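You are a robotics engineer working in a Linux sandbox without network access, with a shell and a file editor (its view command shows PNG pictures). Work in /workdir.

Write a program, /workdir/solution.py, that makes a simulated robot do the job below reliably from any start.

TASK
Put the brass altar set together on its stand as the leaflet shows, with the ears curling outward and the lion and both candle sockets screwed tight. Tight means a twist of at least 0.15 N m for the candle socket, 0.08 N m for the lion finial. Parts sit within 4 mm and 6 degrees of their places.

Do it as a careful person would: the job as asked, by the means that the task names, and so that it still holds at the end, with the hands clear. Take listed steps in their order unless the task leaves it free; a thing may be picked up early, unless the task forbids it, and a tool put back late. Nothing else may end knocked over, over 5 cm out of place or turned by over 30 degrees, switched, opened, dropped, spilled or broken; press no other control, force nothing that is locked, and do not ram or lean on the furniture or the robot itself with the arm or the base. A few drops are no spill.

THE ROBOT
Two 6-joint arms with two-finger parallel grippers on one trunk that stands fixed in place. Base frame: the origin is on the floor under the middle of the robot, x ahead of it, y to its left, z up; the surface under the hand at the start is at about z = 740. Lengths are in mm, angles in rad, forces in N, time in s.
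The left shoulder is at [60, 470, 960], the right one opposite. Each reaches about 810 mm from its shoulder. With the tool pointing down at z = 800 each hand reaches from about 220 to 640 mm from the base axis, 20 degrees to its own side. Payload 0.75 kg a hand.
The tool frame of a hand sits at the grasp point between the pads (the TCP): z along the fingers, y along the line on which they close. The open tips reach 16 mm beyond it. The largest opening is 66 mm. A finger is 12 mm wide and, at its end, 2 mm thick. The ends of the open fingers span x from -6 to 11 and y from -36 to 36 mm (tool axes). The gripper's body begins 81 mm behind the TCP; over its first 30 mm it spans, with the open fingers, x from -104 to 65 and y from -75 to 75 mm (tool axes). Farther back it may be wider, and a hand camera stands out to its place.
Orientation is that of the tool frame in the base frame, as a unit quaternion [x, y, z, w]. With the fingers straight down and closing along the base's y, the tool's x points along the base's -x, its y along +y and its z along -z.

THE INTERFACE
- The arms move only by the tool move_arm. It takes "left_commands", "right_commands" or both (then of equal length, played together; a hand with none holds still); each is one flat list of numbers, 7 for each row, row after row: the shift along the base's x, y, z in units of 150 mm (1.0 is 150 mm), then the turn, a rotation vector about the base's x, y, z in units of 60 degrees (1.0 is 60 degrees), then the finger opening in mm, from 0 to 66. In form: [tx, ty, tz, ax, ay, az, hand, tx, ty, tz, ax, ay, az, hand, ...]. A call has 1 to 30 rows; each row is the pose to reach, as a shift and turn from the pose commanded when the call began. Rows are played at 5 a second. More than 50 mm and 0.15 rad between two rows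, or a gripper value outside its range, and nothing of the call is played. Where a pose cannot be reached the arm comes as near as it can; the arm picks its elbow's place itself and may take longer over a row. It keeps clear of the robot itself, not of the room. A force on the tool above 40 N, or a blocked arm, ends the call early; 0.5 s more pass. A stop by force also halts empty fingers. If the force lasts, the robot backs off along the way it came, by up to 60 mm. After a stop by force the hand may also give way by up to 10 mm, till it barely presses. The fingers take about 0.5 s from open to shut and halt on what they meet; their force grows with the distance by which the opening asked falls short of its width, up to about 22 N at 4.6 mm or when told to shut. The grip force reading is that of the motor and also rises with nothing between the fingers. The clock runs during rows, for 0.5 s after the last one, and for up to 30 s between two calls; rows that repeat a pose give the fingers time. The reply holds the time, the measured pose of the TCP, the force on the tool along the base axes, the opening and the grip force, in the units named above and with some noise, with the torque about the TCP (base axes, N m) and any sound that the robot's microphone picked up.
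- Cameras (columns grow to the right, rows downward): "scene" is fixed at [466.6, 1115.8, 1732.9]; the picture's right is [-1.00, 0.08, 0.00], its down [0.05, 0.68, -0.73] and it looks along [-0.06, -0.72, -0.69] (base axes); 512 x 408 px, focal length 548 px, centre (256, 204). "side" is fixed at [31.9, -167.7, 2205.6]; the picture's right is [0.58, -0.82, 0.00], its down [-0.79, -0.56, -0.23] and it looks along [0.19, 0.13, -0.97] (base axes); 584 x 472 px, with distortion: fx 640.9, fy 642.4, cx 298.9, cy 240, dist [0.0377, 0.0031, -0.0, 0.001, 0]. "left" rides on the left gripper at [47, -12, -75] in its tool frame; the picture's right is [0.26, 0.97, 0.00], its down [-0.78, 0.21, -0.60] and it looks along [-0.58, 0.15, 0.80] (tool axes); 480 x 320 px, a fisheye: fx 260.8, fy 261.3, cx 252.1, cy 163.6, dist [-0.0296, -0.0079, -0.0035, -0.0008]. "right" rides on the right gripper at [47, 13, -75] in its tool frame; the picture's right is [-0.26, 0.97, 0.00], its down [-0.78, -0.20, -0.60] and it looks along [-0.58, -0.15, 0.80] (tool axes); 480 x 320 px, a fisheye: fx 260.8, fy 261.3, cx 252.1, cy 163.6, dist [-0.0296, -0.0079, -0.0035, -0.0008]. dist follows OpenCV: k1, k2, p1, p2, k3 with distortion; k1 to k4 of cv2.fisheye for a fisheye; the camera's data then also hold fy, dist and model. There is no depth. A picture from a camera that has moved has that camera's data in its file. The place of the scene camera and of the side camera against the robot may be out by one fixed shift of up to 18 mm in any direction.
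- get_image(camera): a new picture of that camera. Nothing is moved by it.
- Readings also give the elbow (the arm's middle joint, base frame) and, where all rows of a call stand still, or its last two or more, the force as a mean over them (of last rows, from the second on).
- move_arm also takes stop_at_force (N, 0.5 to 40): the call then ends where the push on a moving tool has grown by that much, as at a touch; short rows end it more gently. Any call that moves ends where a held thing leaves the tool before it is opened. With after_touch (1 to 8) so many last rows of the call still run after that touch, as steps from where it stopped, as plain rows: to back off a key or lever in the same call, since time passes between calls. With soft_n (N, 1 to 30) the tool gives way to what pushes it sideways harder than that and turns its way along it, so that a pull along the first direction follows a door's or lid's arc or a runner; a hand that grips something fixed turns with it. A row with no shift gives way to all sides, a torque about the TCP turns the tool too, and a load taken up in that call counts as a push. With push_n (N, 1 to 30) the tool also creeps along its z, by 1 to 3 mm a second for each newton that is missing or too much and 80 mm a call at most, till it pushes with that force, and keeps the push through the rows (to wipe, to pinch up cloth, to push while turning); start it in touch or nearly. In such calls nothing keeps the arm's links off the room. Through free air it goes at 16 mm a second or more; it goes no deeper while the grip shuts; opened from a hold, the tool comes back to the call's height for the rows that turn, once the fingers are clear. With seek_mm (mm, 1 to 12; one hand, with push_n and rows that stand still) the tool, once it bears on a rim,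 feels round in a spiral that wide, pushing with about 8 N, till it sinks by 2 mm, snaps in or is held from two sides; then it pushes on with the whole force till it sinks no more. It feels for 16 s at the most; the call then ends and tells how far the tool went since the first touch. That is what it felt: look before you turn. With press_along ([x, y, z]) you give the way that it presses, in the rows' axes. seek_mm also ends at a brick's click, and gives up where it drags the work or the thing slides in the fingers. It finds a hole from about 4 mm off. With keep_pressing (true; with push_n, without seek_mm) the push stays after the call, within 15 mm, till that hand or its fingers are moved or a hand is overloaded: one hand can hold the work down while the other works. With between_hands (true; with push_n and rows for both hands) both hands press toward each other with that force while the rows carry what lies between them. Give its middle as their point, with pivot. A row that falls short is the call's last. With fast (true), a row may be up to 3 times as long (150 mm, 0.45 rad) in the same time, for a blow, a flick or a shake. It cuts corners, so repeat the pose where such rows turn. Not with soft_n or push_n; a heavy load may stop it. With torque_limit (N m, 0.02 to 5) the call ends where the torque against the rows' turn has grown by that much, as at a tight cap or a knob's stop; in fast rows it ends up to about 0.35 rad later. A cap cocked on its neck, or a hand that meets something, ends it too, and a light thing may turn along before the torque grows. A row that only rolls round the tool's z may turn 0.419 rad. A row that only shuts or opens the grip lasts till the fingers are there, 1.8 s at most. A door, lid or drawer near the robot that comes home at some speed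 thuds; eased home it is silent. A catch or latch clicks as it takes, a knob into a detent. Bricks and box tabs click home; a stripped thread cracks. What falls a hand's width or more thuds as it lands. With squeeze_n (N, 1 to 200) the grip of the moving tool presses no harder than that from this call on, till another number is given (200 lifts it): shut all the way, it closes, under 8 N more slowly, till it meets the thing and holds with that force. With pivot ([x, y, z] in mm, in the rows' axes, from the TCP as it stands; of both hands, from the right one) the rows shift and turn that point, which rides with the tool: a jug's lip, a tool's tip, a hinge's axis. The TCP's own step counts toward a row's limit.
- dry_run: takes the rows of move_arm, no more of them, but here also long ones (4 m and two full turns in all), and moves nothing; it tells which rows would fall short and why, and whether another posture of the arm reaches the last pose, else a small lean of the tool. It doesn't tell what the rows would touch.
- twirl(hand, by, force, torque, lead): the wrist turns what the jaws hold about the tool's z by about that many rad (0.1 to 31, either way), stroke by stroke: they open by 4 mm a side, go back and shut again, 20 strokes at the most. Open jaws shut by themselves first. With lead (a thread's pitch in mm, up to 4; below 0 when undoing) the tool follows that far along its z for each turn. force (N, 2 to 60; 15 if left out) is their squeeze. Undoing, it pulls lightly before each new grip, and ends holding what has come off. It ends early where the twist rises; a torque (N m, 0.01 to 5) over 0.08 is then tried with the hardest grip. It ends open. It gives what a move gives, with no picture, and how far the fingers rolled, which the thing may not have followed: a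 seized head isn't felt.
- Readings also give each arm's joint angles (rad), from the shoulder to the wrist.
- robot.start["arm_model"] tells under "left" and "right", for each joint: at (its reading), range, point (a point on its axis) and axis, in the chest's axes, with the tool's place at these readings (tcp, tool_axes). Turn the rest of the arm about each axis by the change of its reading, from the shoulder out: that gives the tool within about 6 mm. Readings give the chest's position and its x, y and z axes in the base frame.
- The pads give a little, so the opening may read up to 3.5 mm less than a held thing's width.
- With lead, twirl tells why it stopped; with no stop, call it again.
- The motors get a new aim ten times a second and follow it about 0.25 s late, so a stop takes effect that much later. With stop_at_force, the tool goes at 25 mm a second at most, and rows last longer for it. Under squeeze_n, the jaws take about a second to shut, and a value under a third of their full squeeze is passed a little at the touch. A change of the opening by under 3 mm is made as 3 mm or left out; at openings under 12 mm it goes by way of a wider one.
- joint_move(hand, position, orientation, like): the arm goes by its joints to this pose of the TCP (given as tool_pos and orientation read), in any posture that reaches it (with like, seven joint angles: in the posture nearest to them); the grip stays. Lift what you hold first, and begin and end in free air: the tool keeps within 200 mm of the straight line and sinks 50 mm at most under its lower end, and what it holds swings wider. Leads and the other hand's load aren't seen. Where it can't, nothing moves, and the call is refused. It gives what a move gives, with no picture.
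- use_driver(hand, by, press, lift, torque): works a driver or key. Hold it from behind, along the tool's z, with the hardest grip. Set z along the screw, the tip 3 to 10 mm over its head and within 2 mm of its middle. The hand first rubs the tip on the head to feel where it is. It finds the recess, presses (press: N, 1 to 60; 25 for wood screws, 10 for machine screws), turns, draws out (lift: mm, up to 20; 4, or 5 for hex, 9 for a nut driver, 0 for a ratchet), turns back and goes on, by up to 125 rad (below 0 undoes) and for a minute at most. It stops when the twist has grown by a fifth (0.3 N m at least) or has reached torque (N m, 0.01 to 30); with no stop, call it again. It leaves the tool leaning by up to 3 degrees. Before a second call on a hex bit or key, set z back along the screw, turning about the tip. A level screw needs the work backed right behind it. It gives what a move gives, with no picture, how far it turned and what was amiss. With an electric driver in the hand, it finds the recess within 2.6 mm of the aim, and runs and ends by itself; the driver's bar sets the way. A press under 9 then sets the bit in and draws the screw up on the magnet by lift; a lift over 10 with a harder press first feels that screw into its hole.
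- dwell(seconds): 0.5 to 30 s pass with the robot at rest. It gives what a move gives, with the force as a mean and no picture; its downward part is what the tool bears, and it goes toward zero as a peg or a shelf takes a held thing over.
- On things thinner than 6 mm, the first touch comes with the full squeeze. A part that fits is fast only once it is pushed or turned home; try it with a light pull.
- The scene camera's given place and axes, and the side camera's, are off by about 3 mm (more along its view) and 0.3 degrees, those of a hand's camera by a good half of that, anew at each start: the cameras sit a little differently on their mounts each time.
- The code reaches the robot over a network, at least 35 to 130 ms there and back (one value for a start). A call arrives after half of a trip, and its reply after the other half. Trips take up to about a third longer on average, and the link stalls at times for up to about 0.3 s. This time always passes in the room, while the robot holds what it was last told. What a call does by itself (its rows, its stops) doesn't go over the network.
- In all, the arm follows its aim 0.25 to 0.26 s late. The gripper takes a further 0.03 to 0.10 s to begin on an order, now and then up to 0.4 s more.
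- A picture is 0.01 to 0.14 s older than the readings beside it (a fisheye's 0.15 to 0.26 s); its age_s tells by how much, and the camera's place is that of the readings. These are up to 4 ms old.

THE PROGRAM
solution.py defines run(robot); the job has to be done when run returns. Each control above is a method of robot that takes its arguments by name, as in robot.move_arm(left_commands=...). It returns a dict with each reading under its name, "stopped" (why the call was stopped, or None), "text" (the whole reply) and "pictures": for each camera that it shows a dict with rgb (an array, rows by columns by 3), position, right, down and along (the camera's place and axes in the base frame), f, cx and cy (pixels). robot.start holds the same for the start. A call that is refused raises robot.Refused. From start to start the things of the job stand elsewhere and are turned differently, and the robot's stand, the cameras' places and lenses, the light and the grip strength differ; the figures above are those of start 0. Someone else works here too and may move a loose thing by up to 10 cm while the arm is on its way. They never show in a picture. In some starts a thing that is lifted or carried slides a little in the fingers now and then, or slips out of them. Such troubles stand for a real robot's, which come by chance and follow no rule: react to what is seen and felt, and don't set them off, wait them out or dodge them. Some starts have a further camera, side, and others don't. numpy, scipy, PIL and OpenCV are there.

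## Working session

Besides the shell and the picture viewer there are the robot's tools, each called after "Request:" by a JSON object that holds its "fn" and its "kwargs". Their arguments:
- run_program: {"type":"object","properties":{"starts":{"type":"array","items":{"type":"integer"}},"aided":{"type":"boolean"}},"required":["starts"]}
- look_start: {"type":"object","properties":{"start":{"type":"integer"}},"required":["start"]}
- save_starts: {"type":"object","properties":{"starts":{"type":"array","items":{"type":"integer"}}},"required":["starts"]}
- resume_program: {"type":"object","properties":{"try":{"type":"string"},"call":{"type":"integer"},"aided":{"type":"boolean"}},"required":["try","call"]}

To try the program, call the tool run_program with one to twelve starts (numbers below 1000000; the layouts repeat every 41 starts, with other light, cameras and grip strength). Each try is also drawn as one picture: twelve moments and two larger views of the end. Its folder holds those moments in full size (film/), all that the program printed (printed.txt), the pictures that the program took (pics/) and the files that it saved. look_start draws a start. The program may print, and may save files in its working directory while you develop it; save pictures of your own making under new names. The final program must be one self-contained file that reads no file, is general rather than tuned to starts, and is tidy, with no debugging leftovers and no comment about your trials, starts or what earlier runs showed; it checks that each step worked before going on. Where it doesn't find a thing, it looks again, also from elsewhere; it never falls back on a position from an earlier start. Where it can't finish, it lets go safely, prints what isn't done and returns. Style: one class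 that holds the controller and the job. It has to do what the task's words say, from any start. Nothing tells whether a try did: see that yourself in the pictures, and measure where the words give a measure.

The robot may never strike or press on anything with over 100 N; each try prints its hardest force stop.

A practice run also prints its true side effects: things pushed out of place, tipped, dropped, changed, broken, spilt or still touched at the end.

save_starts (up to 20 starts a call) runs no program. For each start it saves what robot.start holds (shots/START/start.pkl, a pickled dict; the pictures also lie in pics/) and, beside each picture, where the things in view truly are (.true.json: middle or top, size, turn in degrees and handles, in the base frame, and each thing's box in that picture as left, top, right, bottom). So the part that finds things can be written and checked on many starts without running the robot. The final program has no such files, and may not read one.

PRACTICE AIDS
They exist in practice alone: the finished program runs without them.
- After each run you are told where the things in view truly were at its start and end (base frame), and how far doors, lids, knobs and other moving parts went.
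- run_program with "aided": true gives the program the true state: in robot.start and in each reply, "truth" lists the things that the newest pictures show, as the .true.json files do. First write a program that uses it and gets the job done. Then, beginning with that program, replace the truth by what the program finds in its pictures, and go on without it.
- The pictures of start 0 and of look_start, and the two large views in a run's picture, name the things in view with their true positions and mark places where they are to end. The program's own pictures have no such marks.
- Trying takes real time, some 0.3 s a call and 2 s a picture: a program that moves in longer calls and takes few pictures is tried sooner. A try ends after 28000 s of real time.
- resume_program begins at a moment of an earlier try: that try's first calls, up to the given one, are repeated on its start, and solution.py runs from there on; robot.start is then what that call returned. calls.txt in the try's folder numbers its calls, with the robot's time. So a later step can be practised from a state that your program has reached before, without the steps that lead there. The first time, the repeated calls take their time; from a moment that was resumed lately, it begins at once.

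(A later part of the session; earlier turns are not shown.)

```bash
cd /workdir && cat src/a_geom.py src/b_see.py
```

```text
"""Puts the brass altar set together on its stand.

The hand cameras find the parts by their outlines. Every picture also goes into one Kalman filter that holds the
parts' poses and the errors of both arms, so that a held part can be brought to its seat within a millimetre.
Lengths are in mm and angles in rad. A twist is three turns followed by three shifts.
"""
import itertools
from types import SimpleNamespace as Rec

import cv2
import numpy as np
from scipy import ndimage
from scipy.linalg import block_diag
from scipy.spatial.distance import cdist
from scipy.spatial.transform import Rotation

DEG = np.pi / 180
UP = np.array([0.0, 0.0, 1.0])
TABLE_Z = 740.0
HANDS = ("left", "right")


# ---------------------------------------------------------------- poses and cameras

def length(v):
    return np.linalg.norm(v, axis=-1)


def unit(v):
    return v / (length(v)[..., None] + 1e-12)


def cross(a, b):
    return np.stack([a[..., 1] * b[..., 2] - a[..., 2] * b[..., 1], a[..., 2] * b[..., 0] - a[..., 0] * b[..., 2],
                     a[..., 0] * b[..., 1] - a[..., 1] * b[..., 0]], -1)


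def pose(shift=(0, 0, 0), turn=(0, 0, 0)):
    """4 x 4 poses from shifts and rotation vectors."""
    shift, turn = np.broadcast_arrays(np.asarray(shift, float), np.asarray(turn, float))
    T = np.zeros(shift.shape[:-1] + (4, 4))
    T[..., :3, :3] = Rotation.from_rotvec(np.array(turn).reshape(-1, 3)).as_matrix().reshape(shift.shape + (3,))
    T[..., :3, 3], T[..., 3, 3] = shift, 1
    return T


def at(x=0.0, y=0.0, z=0.0, yaw=0.0):
    x, y, z, yaw = np.broadcast_arrays(x, y, z, yaw)
    return pose(np.stack([x, y, z], -1), yaw[..., None] * UP)


def nudge(twist):
    return pose(twist[..., 3:], twist[..., :3])


def twist_of(T):
    turn = Rotation.from_matrix(T[..., :3, :3].reshape(-1, 3, 3)).as_rotvec()
    return np.concatenate([turn.reshape(T.shape[:-2] + (3,)), T[..., :3, 3]], -1)


def inverse(T):
    out = np.zeros(T.shape)
    out[..., :3, :3] = np.swapaxes(T[..., :3, :3], -1, -2)
    out[..., :3, 3] = -(out[..., :3, :3] @ T[..., :3, 3:])[..., 0]
    out[..., 3, 3] = 1
    return out


def carry(T, points):
    """Points moved by a pose, or the same points moved by each of many poses."""
    shift = T[:3, 3] if T.ndim == 2 else T[..., None, :3, 3]
    return np.asarray(points, float) @ np.swapaxes(T[..., :3, :3], -1, -2) + shift


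def about(frame, move):
    """A move that is given in a frame, as a move in the frame's parent."""
    return frame @ move @ inverse(frame)


def between(A, B, share):
    """Poses on the straight way from A to B."""
    turn = twist_of(B @ inverse(A))[:3]
    share = np.asarray(share, float)[..., None]
    return pose(A[:3, 3] + share * (B[:3, 3] - A[:3, 3]), share * turn) @ pose(-A[:3, 3]) @ A


def adjoint(T):
    """Takes a twist from the frame T to its parent frame."""
    A = np.zeros((6, 6))
    A[:3, :3] = A[3:, 3:] = T[:3, :3]
    A[3:, :3] = cross(T[:3, 3], T[:3, :3].T).T
    return A


def righted(T):
    """The pose after the smallest turn that sets its z upright."""
    axis = cross(T[:3, 2], UP)
    return about(pose(T[:3, 3]), pose(turn=unit(axis) * lean_of(T))) @ T


def lean_of(T):
    return np.arccos(np.clip(T[..., 2, 2], -1, 1))


def yaw_of(T):
    return np.arctan2(T[..., 1, 0], T[..., 0, 0])


def wrap(angle, period=2 * np.pi):
    return (angle + period / 2) % period - period / 2


def ramp(value, least, easy):
    """A cost that grows from 0 where a value is easy to 1 at its least, and is endless below that."""
    share = (easy - value) / (easy - least)
    return np.where(share > 1, np.inf, np.maximum(share, 0) ** 2)


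def raised(T, height, back=0.0):
    """Poses moved up, and back along their own z."""
    return at(z=height) @ T @ at(z=-back)


def spread(turn, shift):
    """The sizes of a twist's six parts, from one or three turns in degrees and one or three shifts."""
    return np.r_[np.broadcast_to(turn, 3) * DEG, np.broadcast_to(shift, 3)]


def project(cam, X):
    """Fisheye pixels of points in the camera's frame."""
    r = np.hypot(X[..., 0], X[..., 1]) + 1e-9
    t = np.minimum(np.arctan2(r, X[..., 2]), 1.45)
    s, k = t * t, cam.dist
    gain = t * (1 + s * (k[0] + s * (k[1] + s * (k[2] + s * k[3])))) / r
    return X[..., :2] * gain[..., None] * cam.f + cam.c


# ---------------------------------------------------------------- meshes

OTHER, BRASS, WOOD, RED, PINE, DARK, TEAL, STEEL = range(8)


def loft(rings, stuff, place=np.eye(4), capped=True):
    """A surface through rings of points that run anticlockwise about the way from the first to the last."""
    rings = np.array(rings, float)
    if capped:
        rings = np.concatenate([0 * rings[:1] + rings[0].mean(0), rings, 0 * rings[:1] + rings[-1].mean(0)])
    return carry(place, rings), np.broadcast_to(stuff, len(rings) - 1)


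def circle(r, z, n=36):
    a = np.arange(n) * 2 * np.pi / n
    return np.c_[r * np.cos(a), r * np.sin(a), np.full(n, z)]


def oblong(a, b, z, corner=None):
    signs = [(1, 1), (-1, 1), (-1, -1), (1, -1)]
    if corner is None:
        return [(sx * a, sy * b, z) for sx, sy in signs]
    return [(sx * (a - corner) + corner * np.cos(t), sy * (b - corner) + corner * np.sin(t), z)
            for i, (sx, sy) in enumerate(signs) for t in (i + np.linspace(0, 1, 6)) * np.pi / 2]


def turned(profile, stuff=BRASS, n=36, place=np.eye(4), capped=True):
    return loft([circle(r, z, n) for r, z in profile], stuff, place, capped)


def boxy(rings, stuff=BRASS, place=np.eye(4), capped=True):
    return loft([oblong(*ring) for ring in rings], stuff, place, capped)


def blob(centre, radii, lean=0.0):
    place = pose(centre, (0, lean * DEG, 0)) @ np.diag([*radii, 1])
    return turned([(np.sin(t), -np.cos(t)) for t in np.linspace(0, np.pi, 11)], n=16, place=place, capped=False)


def mesh(pieces):
    """Faces and edges of some lofts."""
    points, quads, edges, stuff = [], [], [], []
    for rings, bands in pieces:
        k, n = rings.shape[:2]
        v = sum(map(len, points)) + np.arange(k * n).reshape(k, n)
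        f = sum(map(len, quads)) + np.arange((k - 1) * n).reshape(k - 1, n)
        w = np.roll(v, -1, 1)
        points.append(rings.reshape(-1, 3))
        quads.append(np.stack([v[:-1], w[:-1], w[1:], v[1:]], -1).reshape(-1, 4))
        edges.append(np.stack([v[1:-1], w[1:-1], f[:-1], f[1:]], -1).reshape(-1, 4))
        edges.append(np.stack([v[:-1], v[1:], np.roll(f, 1, 1), f], -1).reshape(-1, 4))
        stuff.append(np.repeat(bands, n))
    V, Q, E = np.concatenate(points), np.concatenate(quads), np.concatenate(edges)
    N = unit(cross(V[Q[:, 2]] - V[Q[:, 0]], V[Q[:, 3]] - V[Q[:, 1]]))
    E = E[length(V[E[:, 0]] - V[E[:, 1]]) > 1e-6]
    middle = (V.min(0) + V.max(0)) / 2
    return Rec(V=V, Q=Q, E=E, N=N, offset=(N * V[Q].mean(1)).sum(1), stuff=np.concatenate(stuff),
               crease=(N[E[:, 2]] * N[E[:, 3]]).sum(1) < 0.6, middle=middle, radius=length(V - middle).max())


def first_hit(bodies, dirs):
    """Distance and stuff of what rays from the camera meet first. Bodies are (mesh, pose in the camera's frame)."""
    depth, stuff = np.full(len(dirs), np.inf), np.zeros(len(dirs), int)
    for m, T in bodies:
        middle = carry(T, m.middle)
        gap = middle @ middle - m.radius ** 2
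        near = np.flatnonzero(dirs @ middle > np.sqrt(gap)) if gap > 0 else np.arange(len(dirs))
        if not len(near):
            continue
        eye = inverse(T)[:3, 3]
        height = m.offset - m.N @ eye
        front = np.flatnonzero(height < 0)
        corners = (m.V - eye)[m.Q[front]]
        walls = unit(cross(np.roll(corners, -1, 1), corners)).astype(np.float32)
        local = (dirs[near] @ T[:3, :3]).astype(np.float32)
        inside = local @ walls[:, 0].T >= -1e-7
        inside &= local @ walls[:, 2].T >= -1e-7
        ray, face = np.nonzero(inside)
        keep = ((local[ray] * walls[face, 1]).sum(1) >= -1e-7) & ((local[ray] * walls[face, 3]).sum(1) >= -1e-7)
        ray, face = near[ray[keep]], front[face[keep]]
        t = height[face] / np.minimum((dirs[ray] @ T[:3, :3] * m.N[face]).sum(1), -1e-6)
        np.minimum.at(depth, ray, t)
        won = t <= depth[ray]
        stuff[ray[won]] = m.stuff[face[won]]
    return depth, stuff


def edge_points(m, T, step):
    """Points, about step radians apart, on the outline and creases of a mesh at the pose T in the camera's frame."""
    eye = inverse(T)[:3, 3]
    front = m.N @ eye > m.offset
    one, two = front[m.E[:, 2]], front[m.E[:, 3]]
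    E = m.E[(one != two) | (m.crease & one)]
    a, along = m.V[E[:, 0]], m.V[E[:, 1]] - m.V[E[:, 0]]
    sight = a + along / 2 - eye
    span = length(cross(along, unit(sight))) / np.maximum(length(sight), 30) + 1e-9
    ends = np.cumsum(span)
    marks = np.arange(step / 2, span.sum(), step)
    i = np.minimum(np.searchsorted(ends, marks), len(ends) - 1)
    share = 1 - (ends[i] - marks) / span[i]
    E, x = E[i], a[i] + share[:, None] * along[i]
    inner = np.where(front[E[:, 2]], E[:, 2], E[:, 3])
    outer = E[:, 2] + E[:, 3] - inner
    normal = unit(cross(along[i], x - eye))
    normal *= np.sign((normal * (x - m.V[m.Q[inner]].mean(1))).sum(1) + 1e-12)[:, None]
    return Rec(x=x, normal=normal, outline=~front[outer], inner=m.stuff[inner], outer=m.stuff[outer])
from a_geom import *


# ---------------------------------------------------------------- outlines in pictures

def stuff_maps(colour):
    """How much each pixel looks like each stuff, judged by its hue and brightness. Brass passes for pine, too."""
    def step(x):
        return 0.5 + 0.5 * np.tanh(x / 2)

    level, green, bright = np.log(colour + 12), colour[..., 1], colour.max(2)
    red, blue = level[..., 0] - level[..., 1], level[..., 2] - level[..., 1]
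    table = (red < -0.12) & (blue > -0.15) & (green > 70)
    cast = np.median(blue[table]) if table.sum() > 2000 else 0.0
    sure = np.clip((bright - 15) / 35, 0.2, 1)  # the hue of a dark pixel is mostly grain
    red, blue = (red + 1.2 * cast) * sure, (blue - cast) * sure
    yellow = step((-blue - 0.19) / 0.04)
    pine = yellow * step((blue + 0.46) / 0.03) * step((red - 0.07) / 0.025) * step((205 - green) / 8)
    plain = 1 - yellow
    shine = plain * step((green - 238) / 5)
    teal = plain * step((-red - 0.15) / 0.03) * step((bright - 45) / 5)
    crimson = plain * step((red - 0.56) / 0.05)
    dark = (plain - teal) * step((62 - bright) / 5) * step((0.12 - red) / 0.03)
    wood = np.maximum(plain - crimson - dark, 0) * step((red - 0.02) / 0.04) * step((190 - green) / 20)
    maps = {BRASS: yellow - pine + 0.7 * shine, WOOD: wood, RED: crimson, PINE: yellow, DARK: dark, TEAL: teal}
    return np.array([maps.get(stuff, 0 * red) * 255 for stuff in range(8)]).astype(np.uint8)


def read_camera(picture):
    """A hand camera's picture with its lens, its given pose, and what each pixel seems to show."""
    u, _, vt = np.linalg.svd(np.array([picture["right"], picture["down"], picture["along"]], float).T)
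    given = pose(picture["position"])
    given[:3, :3] = u @ vt
    colour = cv2.GaussianBlur(np.asarray(picture["rgb"], np.float32), (0, 0), 0.6)
    black = cv2.morphologyEx((colour.max(2) < 5).astype(np.uint8), cv2.MORPH_OPEN, np.ones((5, 5)))
    return Rec(given=given, f=np.array([picture["f"], picture["fy"]], float), dist=picture["dist"], colour=colour,
               c=np.array([picture["cx"], picture["cy"]], float) - 0.5, stuff=stuff_maps(colour),
               valid=255 * cv2.erode(1 - black, np.ones((7, 7)), borderValue=0))


def sample(image, uv):
    """Bilinear values of an image at an array of pixels."""
    flat = uv.reshape(-1, 2).astype(np.float32)
    count = len(flat)
    flat = np.resize(flat, (count // 1024 + 1, 1024, 2))
    out = cv2.remap(image, flat, None, cv2.INTER_LINEAR, borderMode=cv2.BORDER_REPLICATE)
    return out.reshape(-1, *image.shape[2:])[:count].reshape(uv.shape[:-1] + image.shape[2:])


def stuff_at(cam, stuff, uv):
    """How much the pixels look like the stuff that is named for each."""
    rows = cam.stuff.shape[1]
    spots = np.stack([uv[..., 0], np.clip(uv[..., 1], 0, rows - 1) + rows * np.asarray(stuff)], -1)
    return sample(cam.stuff.reshape(-1, cam.stuff.shape[2]), spots) / 255


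def open_at(cam, uv):
    """Whether the pixels are in the picture and show something else than the dark robot."""
    return (sample(cam.valid, uv) == 255) & (stuff_at(cam, DARK, uv) < 0.5)


def some(rows, keep):
    return Rec(**{key: value[keep] for key, value in vars(rows).items()})


def visible_edges(cam, bodies, wanted, spacing=3.0):
    """The edge points of the wanted bodies that the camera should see, with the stuff on both of their sides."""
    found = []
    for index in wanted:
        m, T = bodies[index]
        middle = carry(T, m.middle)
        far = length(middle)
        if far < m.radius or np.arccos(middle[2] / far) - np.arcsin(m.radius / far) < 1.05:
            e = edge_points(m, T, spacing / cam.f[0])
            e.body, e.X, e.M = np.full(len(e.x), index), carry(T, e.x), e.normal @ T[:3, :3].T
            found.append(vars(e))
    if not found:
        return None
    e = Rec(**{key: np.concatenate([f[key] for f in found]) for key in found[0]})
    e.uv = project(cam, e.X)
    e = some(e, (sample(cam.valid, e.uv) == 255) & (e.X[:, 2] > 5))
    e.size = length(e.X) / cam.f[0]
    depth, behind = first_hit(bodies, unit(e.X + e.M * (e.size * np.where(e.outline, 1.0, 0.2))[:, None]))
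    e.outer = np.where(e.outline, behind, e.outer)
    e.step = project(cam, e.X + e.M * e.size[:, None]) - e.uv
    e.marked = (e.inner != e.outer) & (e.inner != STEEL)
    e = some(e, depth > length(e.X) - 1.0)
    return e if len(e.x) else None


def find_edges(cam, e, reach):
    """Looks across each edge point for the picture's edges: their offsets in pixels and how well they suit."""
    offsets = np.arange(-reach - 2.5, reach + 2.6, 0.5)
    line = e.uv[:, None] + offsets[:, None] * e.step[:, None]
    along = unit(e.step)[:, None, ::-1] * [-1, 1]
    colour = sum(sample(cam.colour, line + k * along) for k in (-1.2, 0, 1.2)) / 3
    own = stuff_at(cam, e.inner[:, None], line)
    change = length(colour[:, 6:-4] - colour[:, 4:-6])
    strength = change / (12 + 0.12 * colour[:, 5:-5].mean(2))
    within, beyond = np.maximum(own[:, :-10], own[:, 2:-8]), np.minimum(own[:, 10:], own[:, 8:-2])
    suits = np.where(e.marked[:, None], np.clip(within - beyond, 0.03, 1), 0.4)
    dark = stuff_at(cam, DARK, line)
    suits = suits * np.where(((e.inner != DARK) & (e.outer != DARK))[:, None], 1 - 0.9 * dark[:, 10:], 1)
    score = suits * strength ** 2 / (strength ** 2 + 0.25) * (sample(cam.valid, line[:, 5:-5]) == 255)
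    before, here, after = change[:, :-2], change[:, 1:-1], change[:, 2:]
    score = score[:, 1:-1] * ((here > before) & (here >= after))
    exact = offsets[6:-6] + 0.25 * (before - after) / np.minimum(before - 2 * here + after, -1e-3)
    best = np.argsort(-score, axis=1)[:, :4]
    e.scores = np.take_along_axis(score, best, 1)
    e.offsets = np.where(e.scores > 0, np.take_along_axis(exact, best, 1), 99.0)
    return e


def match(e, moved, sigma):
    """For each edge point, moved by so many pixels, the offset to its edge in the picture and the trust in it."""
    odds = e.scores * np.exp(-0.5 * ((e.offsets - moved[:, None]) / sigma[:, None]) ** 2)
    total = odds.sum(1) + 1e-9
    return (odds * e.offsets).sum(1) / total, (odds * e.scores).sum(1) / (total + 0.12)


def contrast(cam, e, poses, gap):
    """For poses of a body in the camera's frame: the sum over its outline of its stuff inside less its stuff
    outside, and how many points of the outline are open to view."""
    inside, outside = (project(cam, carry(poses, e.x + e.normal * side)) for side in (-(min(gap, 3.0) + gap) / 2, gap))
    seen = open_at(cam, inside) & (sample(cam.valid, outside) == 255)
    return ((stuff_at(cam, e.inner, inside) - stuff_at(cam, e.inner, outside)) * seen).sum(-1), seen.sum(-1)


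def best_pose(cams, shape, T, frame, reach, rng, rounds=4, tries=250):
    """The pose of a mesh, within a reach of twists in a frame, whose outline suits the pictures best; its score."""
    score = 0.0
    for k in range(rounds):
        twists = rng.uniform(-1, 1, (tries, 6)) * reach * 0.45 ** k
        twists[0] = 0
        poses = about(frame, nudge(twists)) @ T
        lever = length(carry(T, shape.middle) - frame[:3, 3]) + shape.radius / 2
        coarse = (reach[:3].max() * lever + reach[3:].max()) * 0.45 ** k / 6
        total, seen, count = 0.0, 0.0, 0
        for cam in cams:
            back = inverse(cam.T)
            e = visible_edges(cam, [(shape, back @ T)] + cam.bodies, [0], 4.0)
            if e is not None and e.marked.sum() > 5:
                e = some(e, np.flatnonzero(e.marked)[::e.marked.sum() // 70 + 1])
                gain, points = contrast(cam, e, back @ poses, max(coarse, 1.5 * np.median(e.size)))
                total, seen, count = total + gain, seen + points, count + len(e.x)
        if not count:
            return T, 0.0
        scores = total / np.maximum(seen, 0.7 * np.max(seen) + 10)
        T, score = poses[scores.argmax()], scores.max()
        frame = about(frame, nudge(twists[scores.argmax()])) @ frame
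    return T, score
```

```bash
cd /workdir && cat src/c_arm.py src/d_parts.py
```

```text
from a_geom import *


# ---------------------------------------------------------------- the arms

SHOULDER = {"left": at(60, 470, 960), "right": at(60, -470, 960)}
SENSE = {"left": np.array([-1, 1, 1, -1, 1, -1]), "right": np.ones(6)}  # makes both arms' joints turn alike
JOINTS = [0, 1, 3, 4, 5, 6]  # the readings that belong to a joint
LINKS = np.array([(0, 0, 0), (0, 0, 0), (59.55, 0, 300), (0, 0, 200), (0, 0, 100), (0, 0, 199.7)])
AXES = [2, 1, 1, 2, 1, 2]
LOWER = np.array([-3.054, -1.815, 0.2, -3.054, -1.832, -3.054])
UPPER = np.array([3.054, 1.221, 3.106, 3.054, 2.199, 3.054])
ROOMY = np.array([(-160, -90, 34, -160, 12, -165), (160, 66, 160, 160, 116, 165)]) * DEG  # for the ways between
MARGINS = np.array([[(5, 5, 12, 5, 5, 5), (20, 20, 36, 25, 20, 25)],  # the least and the easy way to each range's ends
                    [(5, 0.8, 20, 5, 3, 5), (20, 7, 35, 25, 15, 25)]]) * DEG
MASSES = [(1, 0.79, (21, 0, 227)), (2, 0.32, (0, 0, 106)), (3, 0.41, (0, 0, 51)), (4, 0.12, (-11, 0, 47)),
          (5, 0.59, (-23, 0, -91))]  # link, kg, centre
SAG = np.array([0, 0.165, 0.17, 0.55, 0.39, 0.1]) * DEG  # how far a joint gives for each N m
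DOWN = pose(turn=(0, np.pi, 0))

# Balls (x, y, z, radius) round the gripper, a finger with its pad at y = 0, and the links.
GRIPPER_BALLS = np.array(
    [(x, y, -97, 21) for x in (-14, 10) for y in range(-56, 57, 28)]
    + [(x, y, z, 19) for x in (-88, -64, -42) for y in (-9, 9) for z in (-98, -120)]
    + [(x, y, -82, 17) for x in (36, 50) for y in (-14, 14)]
    + [(0, 0, z, 40) for z in (-135, -165, -200)], float)
FINGER_BALLS = np.array(
    [(x, 1.2, 14.5, 1.7) for x in (0, 4, 8)] + [(x, 3, 7, 3.2) for x in (-2, 8)] + [(x, 5, -2, 4.5) for x in (-4, 9)]
    + [(x, 8.5, -14, 6.5) for x in (-6, 9)] + [(x, 13, -30, 9) for x in (-9, 10)]
    + [(x, 16, -49, 12) for x in (-11, 4, 19)] + [(x, 18, -68, 12) for x in (-5, 7)], float)
LINK_BALLS = [(1, np.array([(0, 0, 150, 45), (0, 0, 220, 45), (20, 0, 290, 50)], float)),
              (2, np.array([(0, 0, z, 36) for z in range(0, 300, 40)], float))]

# Joint angles of the right arm; the left arm's are their mirror image.
SURVEY = np.array([(-30, 10, 100, 40, 115, -15), (-5, -5, 110, 20, 85, -10), (-5, 20, 70, 5, 115, -65),
                   (10, 25, 65, 0, 100, -65), (5, -25, 125, -10, 70, -60), (50, -35, 130, -40, 75, -55),
                   (60, 25, 70, 5, 85, 45), (45, 20, 80, 30, 70, 55), (45, -10, 115, 15, 70, 35)]) * DEG
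REST = np.array([-10, -48, 118, 0, 100, 0]) * DEG
MIRROR = {"left": np.array([-1, 1, 1, -1, 1, -1]), "right": np.ones(6)}


def frames(base, q):
    """The six links' poses for joint angles (or rows of them); the last is the tool's."""
    out, T = [], base
    for offset, axis, angle in zip(LINKS, AXES, np.moveaxis(np.asarray(q, float), -1, 0)):
        step = np.zeros(angle.shape + (4, 4))
        i, j = (axis + 1) % 3, (axis + 2) % 3
        step[..., i, i] = step[..., j, j] = np.cos(angle)
        step[..., j, i], step[..., i, j] = np.sin(angle), -np.sin(angle)
        step[..., axis, axis], step[..., :3, 3], step[..., 3, 3] = 1, offset, 1
        T = T @ step
        out.append(T)
    return out


def joints_for(T, flip):
    """Joint angles for tool poses in the shoulder's frame, with the wrist bent one way (1) or the other (-1)."""
    wrist = T[..., :3, 3] - LINKS[5, 2] * T[..., :3, 2]
    upper, fore, crook = length(LINKS[2]), LINKS[3, 2] + LINKS[4, 2], np.arctan2(LINKS[2, 0], LINKS[2, 2])
    cosine = (length(wrist) ** 2 - upper ** 2 - fore ** 2) / (2 * upper * fore)
    bend = np.arccos(np.clip(cosine, -1, 1))
    waist = np.arctan2(wrist[..., 1], wrist[..., 0])
    shoulder = (np.arctan2(length(wrist[..., :2]), wrist[..., 2]) - crook
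                - np.arctan2(fore * np.sin(bend), upper + fore * np.cos(bend)))
    slope = shoulder + bend + crook
    x = np.stack([np.cos(waist) * np.cos(slope), np.sin(waist) * np.cos(slope), -np.sin(slope)], -1)
    y = np.stack([-np.sin(waist), np.cos(waist), 0 * waist], -1)
    M = np.stack([x, y, cross(x, y)], -2) @ T[..., :3, :3]
    return np.stack([waist, shoulder, bend + crook, np.arctan2(flip * M[..., 1, 2], flip * M[..., 0, 2]),
                     flip * np.arccos(np.clip(M[..., 2, 2], -1, 1)),
                     np.arctan2(flip * M[..., 2, 1], -flip * M[..., 2, 0])], -1)


def joint_twists(links):
    """The twist in the base frame that each joint gives, as columns."""
    axes = np.array([T[:3, axis] for T, axis in zip(links, AXES)])
    return np.c_[axes, cross(np.array([T[:3, 3] for T in links]), axes)].T


def weight_torques(q, load):
    """The torques (N m) of the arm's weight and of a load (kg) at the tool."""
    links = frames(np.eye(4), q)
    torques = np.zeros(np.shape(q))
    for link, kg, centre in MASSES + [(5, load, (0, 0, 0))]:
        spot = links[link][..., :3, :3] @ centre + links[link][..., :3, 3]
        for j in range(link + 1):
            moment = cross(spot - links[j][..., :3, 3], -9.81e-3 * kg * UP)
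            torques[..., j] += (moment * links[j][..., :3, AXES[j]]).sum(-1)
    return torques


def friction_band(torques):
    """How far each joint trails its aim when it slides."""
    return (np.array([0.25, 0.18, 0.28, 0.16, 0.14, 0.26]) + [0, 0.08, 0.06, 0, 0.05, 0] * abs(torques)) * DEG


def finger_balls(gap):
    one = FINGER_BALLS + [0, gap / 2, 0, 0]
    return np.r_[one, one * [1, -1, 1, 1]]


def solid(a, b, z0, z1, corner=0.0, x=0.0, y=0.0):
    """An upright box with rounded corners: its pose, half sizes and corner radius."""
    return at(x, y, (z0 + z1) / 2), np.array([a, b, (z1 - z0) / 2]), corner


def drum(r, z0, z1, x=0.0, y=0.0):
    return solid(r, r, z0, z1, r, x, y)


def placed(solids, T):
    return [(T @ place, half, corner) for place, half, corner in solids]


ROBOT_SOLIDS = [solid(200, 604, 798, 834, x=-16), drum(62, 834, 1010, 60, 470), drum(62, 834, 1010, 60, -470)]


def clearance(T, balls, solids, cap=40.0):
    """For each pose, the least distance (up to cap) between balls that ride on it and the solids."""
    shape, T = T.shape[:-2], T.reshape(-1, 4, 4)
    least = np.full(len(T), cap)
    middle = (balls[:, :3].min(0) + balls[:, :3].max(0)) / 2
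    radius = (length(balls[:, :3] - middle) + balls[:, 3]).max()
    centres = T[:, :3, :3] @ middle + T[:, :3, 3]
    for place, half, corner in solids:
        back = inverse(place)
        near = np.flatnonzero(length(np.maximum(abs(carry(back, centres)) - half, 0)) < radius + least)
        if len(near):
            x, y, z = np.moveaxis(abs((back @ T[near])[:, :3] @ np.c_[balls[:, :3], np.ones(len(balls))].T), 1, 0)
            x, y, z = x - (half[0] - corner), y - (half[1] - corner), z - half[2]
            flat = np.hypot(np.maximum(x, 0), np.maximum(y, 0)) + np.minimum(np.maximum(x, y), 0) - corner
            far = np.hypot(np.maximum(flat, 0), np.maximum(z, 0)) + np.minimum(np.maximum(flat, z), 0)
            least[near] = np.minimum(least[near], (far - balls[:, 3]).min(1))
    return least.reshape(shape)
from c_arm import *


# ---------------------------------------------------------------- the parts

def bored(profile, bore=4.6, n=36):
    top = profile[-1][1]
    return turned([(bore, 0)] + profile + [(bore, top), (bore - 0.8, top - 1)], n=n)


def grips(point, width, pitches, yaws=(0,), bite=6.0, cost=0.0):
    """Tool poses in a part's frame that pinch it level at a point, which lies bite beyond the TCP."""
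    return [Rec(T=at(*point, yaw * DEG) @ pose(turn=(0, -pitch * DEG, 0)) @ DOWN @ at(-2.5, 0, -bite),
                point=np.array(point, float), width=width, cost=cost + 0.5 * (pitch * DEG) ** 2)
            for pitch in pitches for yaw in yaws]


def opening_for(width):
    return min(width + 16, 66)


def lying(shape, dip=0.0, roll=0.0):
    """A part's pose on its side over the origin, with its top dipping so many degrees."""
    T = pose(turn=(0, (90 + dip) * DEG, 0)) @ at(yaw=roll * DEG)
    points = carry(T, shape.V)
    return pose(-np.r_[(points.min(0) + points.max(0))[:2] / 2, points[:, 2].min()]) @ T


def part(pieces, solids, kg=0.0, turns=24, holds=(), sides=(), stands=True, thread=None):
    """A kind of part. It looks the same after each of so many turns; sides are its ways to lie (dip, roll)."""
    shape = mesh(pieces)
    holds = [hold for hold in holds if clearance(hold.T, GRIPPER_BALLS, solids) > 4]
    balls = [shape.V[0]]
    while len(balls) < 24:
        balls.append(shape.V[length(shape.V[:, None] - np.array(balls)).min(1).argmax()])
    rests = [np.eye(4)] * stands + [lying(shape, *side) for side in sides]
    return Rec(mesh=shape, solids=solids, kg=kg, turns=turns, holds=holds, balls=np.c_[balls, np.zeros(24)],
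               rests=rests, thread=thread, footing=length(carry(rests[0], shape.V)[:, :2]).max())


def threaded(twist, press, height, width, bite, flats=None):
    """A part that is tight at a twist (N m). It is pressed down (N) and turned by a grip at a height, at best with
    the fingers on flats at these angles."""
    return Rec(twist=twist, press=press, flats=flats,
               holds=grips((0, 0, height), width, (0, 8, 15, 25, 35, 45, 55, -8, -15, -25, -35, -45), bite=bite))


STAND_FLOOR, STAND_TOP, STICK_X, ROD_TOP = 24.5, 31.0, 138.2, 163.5
EAR_BAND = [(-4.5, 0, 4.5, 0), (-4.5, 19.3, 4.5, 19.3), (-6.1, 19.9, 7, 19.4), (0, 38.5, 13.8, 35.6),
            (2.3, 45.7, 13.7, 45.7), (1.2, 57.2, 12.4, 56.9), (4.1, 69, 14.8, 65.8), (11.9, 82.4, 16.8, 70),
            (19.5, 84.7, 22.7, 67.7), (28.1, 82.2, 29.4, 72.9)]
FINGER_RINGS = [(-80.3, -14.1, 15.8, 7.9, 29), (-60.7, -16, 20.2, 6.4, 26.1), (-50.3, -23.8, 29.9, 6, 25.6),
                (-35.2, -19.1, 19.3, 4.9, 22.8), (-26.2, -16, 17.3, 4.1, 19.8), (16, -1.1, 8.8, 0, 1.5)]
FINGERS = [mesh([loft([[(x1, s * y1, z), (x0, s * y1, z), (x0, s * y0, z), (x1, s * y0, z)][::s]
                       for z, x0, x1, y0, y1 in FINGER_RINGS], DARK)]) for s in (1, -1)]
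ANY_PITCH = (-90, -75, -60, -45, -30, -15, 0, 15, 30, 45, 60, 75, 90)

KINDS = {
    "stand": part(
        [boxy([(1, 1, 11), (190, 58, 11), (190, 58, STAND_TOP), (175, 41, STAND_TOP)], WOOD, capped=False),
         boxy([(97, 54, STAND_TOP), (43.2, 32.2, STAND_TOP), (43.2, 32.2, STAND_FLOOR), (1, 1, STAND_FLOOR)],
              [WOOD, WOOD, RED], capped=False)]
        + [turned([(52, STAND_TOP), (37.4, STAND_TOP), (37.4, STAND_FLOOR), (1, STAND_FLOOR)], [WOOD, WOOD, RED], 48,
                  at(x), False) for x in (-STICK_X, STICK_X)],
        [solid(190, 58, 0, STAND_TOP)], turns=2),
    "rack": part([boxy([(100, 30, 0), (100, 30, 24)], PINE)], [solid(100, 30, 0, 24)], turns=2),
    "burner": part(
        [boxy([(41.1, 30.2, 0), (41.1, 30.2, 9)]),
         boxy([(29.9, 16.9, 34.8, 11.9), (42.2, 30.8, 36.6, 15.5), (50.6, 33.1, 53.4, 21), (52.8, 36.4, 62.8, 22.5),
               (49.6, 33.7, 73, 21.3), (38.5, 26.1, 87.7, 16.8), (38.6, 26.2, 97.3, 16.2), (40.2, 27.6, 100.9, 17.3),
               (40.6, 28, 102.6, 18.7), (35.9, 25, 102.7, 16.2), (34.8, 24.6, 86.4, 14.6)])]
        + [boxy([(9, 7.8, 54.3), (9, 7.8, 76.9), (5.5, 4.7, 76.9), (5.5, 4.7, 60)], place=at(x)) for x in (-59.2, 59.2)]
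        + [turned([(5.2, 9), (5.2, 35)], n=12, place=at(x, y)) for x in (-30, 30) for y in (-20, 20)],
        [solid(41, 30, 0, 40), solid(53, 36.5, 36, 78, 21), solid(41, 28, 78, 103, 16), solid(68, 8, 54, 77)],
        0.5, 2, grips((0, 0, 95), 56, (-55, -45, -30, -15, 0, 15, 30, 45, 55, 65), bite=6)
        + grips((37.5, 0, 95), 5, (-50, -35, -20, 0, 20, 35, 50), (90, 270), 9, 4.0)),
    "ear": part(
        [loft([[(x1, 3.8, z1), (x0, 3.8, z0), (x0, -3.8, z0), (x1, -3.8, z1)] for x0, z0, x1, z1 in EAR_BAND], BRASS)],
        [solid(10, 4, 0, 66, x=4), solid(13, 4, 66, 85, x=16)],
        0.06, 1, grips((6.5, 0, 55), 7.5, ANY_PITCH, (0, 180), 8) + grips((10, 0, 69), 7.5, ANY_PITCH, (0, 180), 8, 0.7)
        + grips((3.5, 0, 27), 7.5, (-135, -110, -90, -70, 70, 90, 110, 135), (0, 180), 8, 0.3)
        + grips((7, 0, 52), 11.5, (-120, -105, -90, -75, -60, 60, 75, 90, 105, 120), (90, 270), 14, 1.5),
        [(0, 90), (0, -90)], stands=False),
    "lid": part(
        [boxy([(35, 23, 0, 14.8), (35, 23.5, 5.9, 13), (39.6, 27.2, 6, 17.3), (40.6, 28.1, 15.8, 18.6),
               (35.4, 23.9, 20.3, 14.4), (27.4, 19.2, 28.4, 12), (13.2, 11.9, 33.9, 6.7)]),
         turned([(2.1, 30), (2.1, 42.6)], STEEL, 12)],
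        [solid(41, 28, 0, 19, 16), solid(29, 20, 19, 33, 12), drum(3, 33, 43)],
        0.12, 2, grips((0, 0, 13.5), 56, (-45, -30, -15, 0, 15, 30, 45, 55), bite=12)
        + grips((0, 0, 40), 4, (-45, -30, 0, 30, 45, 60), range(0, 180, 20), 14, 2.0)),
    "lion": part(
        [turned([(3.5, 4), (3.8, 0), (13.8, 0), (13.8, 9.5)]), blob((-3.5, 0, 18.7), (12.1, 9, 7.8), 1.6),
         blob((3.4, 0, 25.5), (8.7, 8.6, 9.1)), blob((4.2, 0, 37.5), (9.5, 9.6, 11.5), -2.4),
         blob((12.5, 0, 36.9), (5.7, 5, 4.1)), blob((-12.5, 0, 28.6), (3.8, 3.7, 10.6))]
        + [blob((5.2, y, 48.1), (2.3, 2.3, 2.3)) for y in (-7.8, 7.8)]
        + [loft([circle(2.5, 9.5, 12) + (10.9, y, 0), circle(2.5, 27, 12) + (7.9, y, 0)], BRASS) for y in (-6.1, 6.1)],
        [drum(14, 0, 10), solid(17, 10, 10, 50, 9, x=1)],
        0.08, 1, grips((0, 0, 6), 27.6, (-135, -110, -90, -75, -60, -50, -40, -32, 32, 40, 50, 60, 75, 90, 110, 135),
                       (60, 75, 90, 105, 120, 240, 255, 270, 285, 300), 10),
        [(7.5, 90), (7.5, -90)], thread=threaded(0.08, 11, 5.5, 27, 12.5, np.array([-22.5, 22.5]) * DEG)),
    "foot": part(
        [turned([(35, 0), (36, 8.5), (32, 8.7), (32.5, 12.1), (27.2, 15.4), (19, 21.6), (12.6, 29.4), (12.2, 35.7),
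                 (13.2, 37.6), (14.3, 40)], n=48), turned([(2.8, 38), (2.8, ROD_TOP)], STEEL, 16)],
        [drum(36, 0, 14), drum(22, 14, 24), drum(14.5, 24, 40), drum(3, 40, 164)],
        0.3, 24, grips((0, 0, 100), 6, ANY_PITCH, bite=8) + grips((0, 0, 37), 27, ANY_PITCH, bite=10), [(11.4, 0)]),
    "baluster": part(
        [bored([(13.4, 0), (14.7, 1.9), (17.5, 6.3), (19.8, 12.2), (20.5, 17.1), (19.2, 23.9), (16.8, 29.1),
                (12.6, 36.5), (11.9, 42.1), (12.5, 46)])],
        [drum(20.5, 0, 30), drum(14, 30, 46)],
        0.15, 24, grips((0, 0, 20), 41, ANY_PITCH, bite=8) + grips((0, 0, 41), 25, ANY_PITCH, bite=10), [(10, 0)]),
    "catcher": part(
        [bored([(11.9, 0), (19.6, 3), (31.1, 8.2), (42.4, 12.2), (42.7, 13.3), (30, 9.1), (18, 6), (10.2, 6.6),
                (10.4, 22.6), (12, 25.1), (12.6, 26)], n=48)],
        [drum(20, 0, 7), drum(43, 7, 13.5), drum(12.6, 13, 26)],
        0.12, 24, grips((0, 0, 20), 23, (-45, -30, -15, 0, 15, 30, 45, 55), bite=10)),
    "sleeve": part(
        [bored([(12.4, 0), (12.5, 3.6), (9.2, 7.8), (9.8, 16.5), (11.9, 19.7), (9.1, 25.1), (10.3, 32.6),
                (11.8, 36.3), (12.5, 40)])],
        [drum(12.5, 0, 40)], 0.06, 24, grips((0, 0, 24), 23, ANY_PITCH, bite=8), [(0, 0)]),
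    "socket": part(
        [turned([(12.4, 0), (13.4, 11.8), (12.3, 13.5), (13.1, 29.6), (15.2, 31.6), (15.6, 32), (10.3, 32),
                 (10.3, 11.8)])],
        [drum(13.5, 0, 29), drum(15.6, 29, 32)], 0.06, 24, grips((0, 0, 19), 27, ANY_PITCH, bite=9), [(-4, 0)],
        thread=threaded(0.15, 11, 20, 28, 11)),
    "candle": part(
        [turned([(7.8, 0), (7.8, 65.6), (3.1, 71.9)], RED, 24)],
        [drum(8, 0, 76)], 0.015, 24, grips((0, 0, 48), 16, ANY_PITCH, bite=8), [(0, 0)]),
}
RACK_SLOTS = [("candle", -80), ("ear", -32.3), ("ear", 23.6), ("candle", 80)]
RACK_FLOOR = 5.0


def seats_on(stand):
    """The parts' places in the leaflet's order. A part enters its seat from rise above it and has some play there."""
    def seat(kind, base, T, rise, play):
        seats.append(Rec(kind=kind, base=base, T=T, rise=rise, play=play, thing=None, done=False))
        return seats[-1]

    seats, ground = [], Rec(thing=stand, base=None, done=True)
    burner = seat("burner", ground, at(z=STAND_FLOOR), 6.5, 1.5)
    for yaw in (0, np.pi):
        seat("ear", burner, at(yaw=yaw) @ at(59.2, 0, 58), 19, 0.8)
    seat("lion", seat("lid", burner, at(z=96.7), 6, 1.0), at(z=34), 8.6, 0.6)
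    feet = [seat("foot", ground, at(x, 0, STAND_FLOOR), 6.5, 1.0) for x in (-STICK_X, STICK_X)]
    for kind, z in (("baluster", 40), ("catcher", 86), ("sleeve", 112)):
        for foot in feet:
            seat(kind, foot, at(z=z), ROD_TOP - z, 0.8)
    for socket in [seat("socket", foot, at(z=152), ROD_TOP - 152, 0.6) for foot in feet]:
        seat("candle", socket, at(z=11.8), 20.2, 1.5)
    return seats
```

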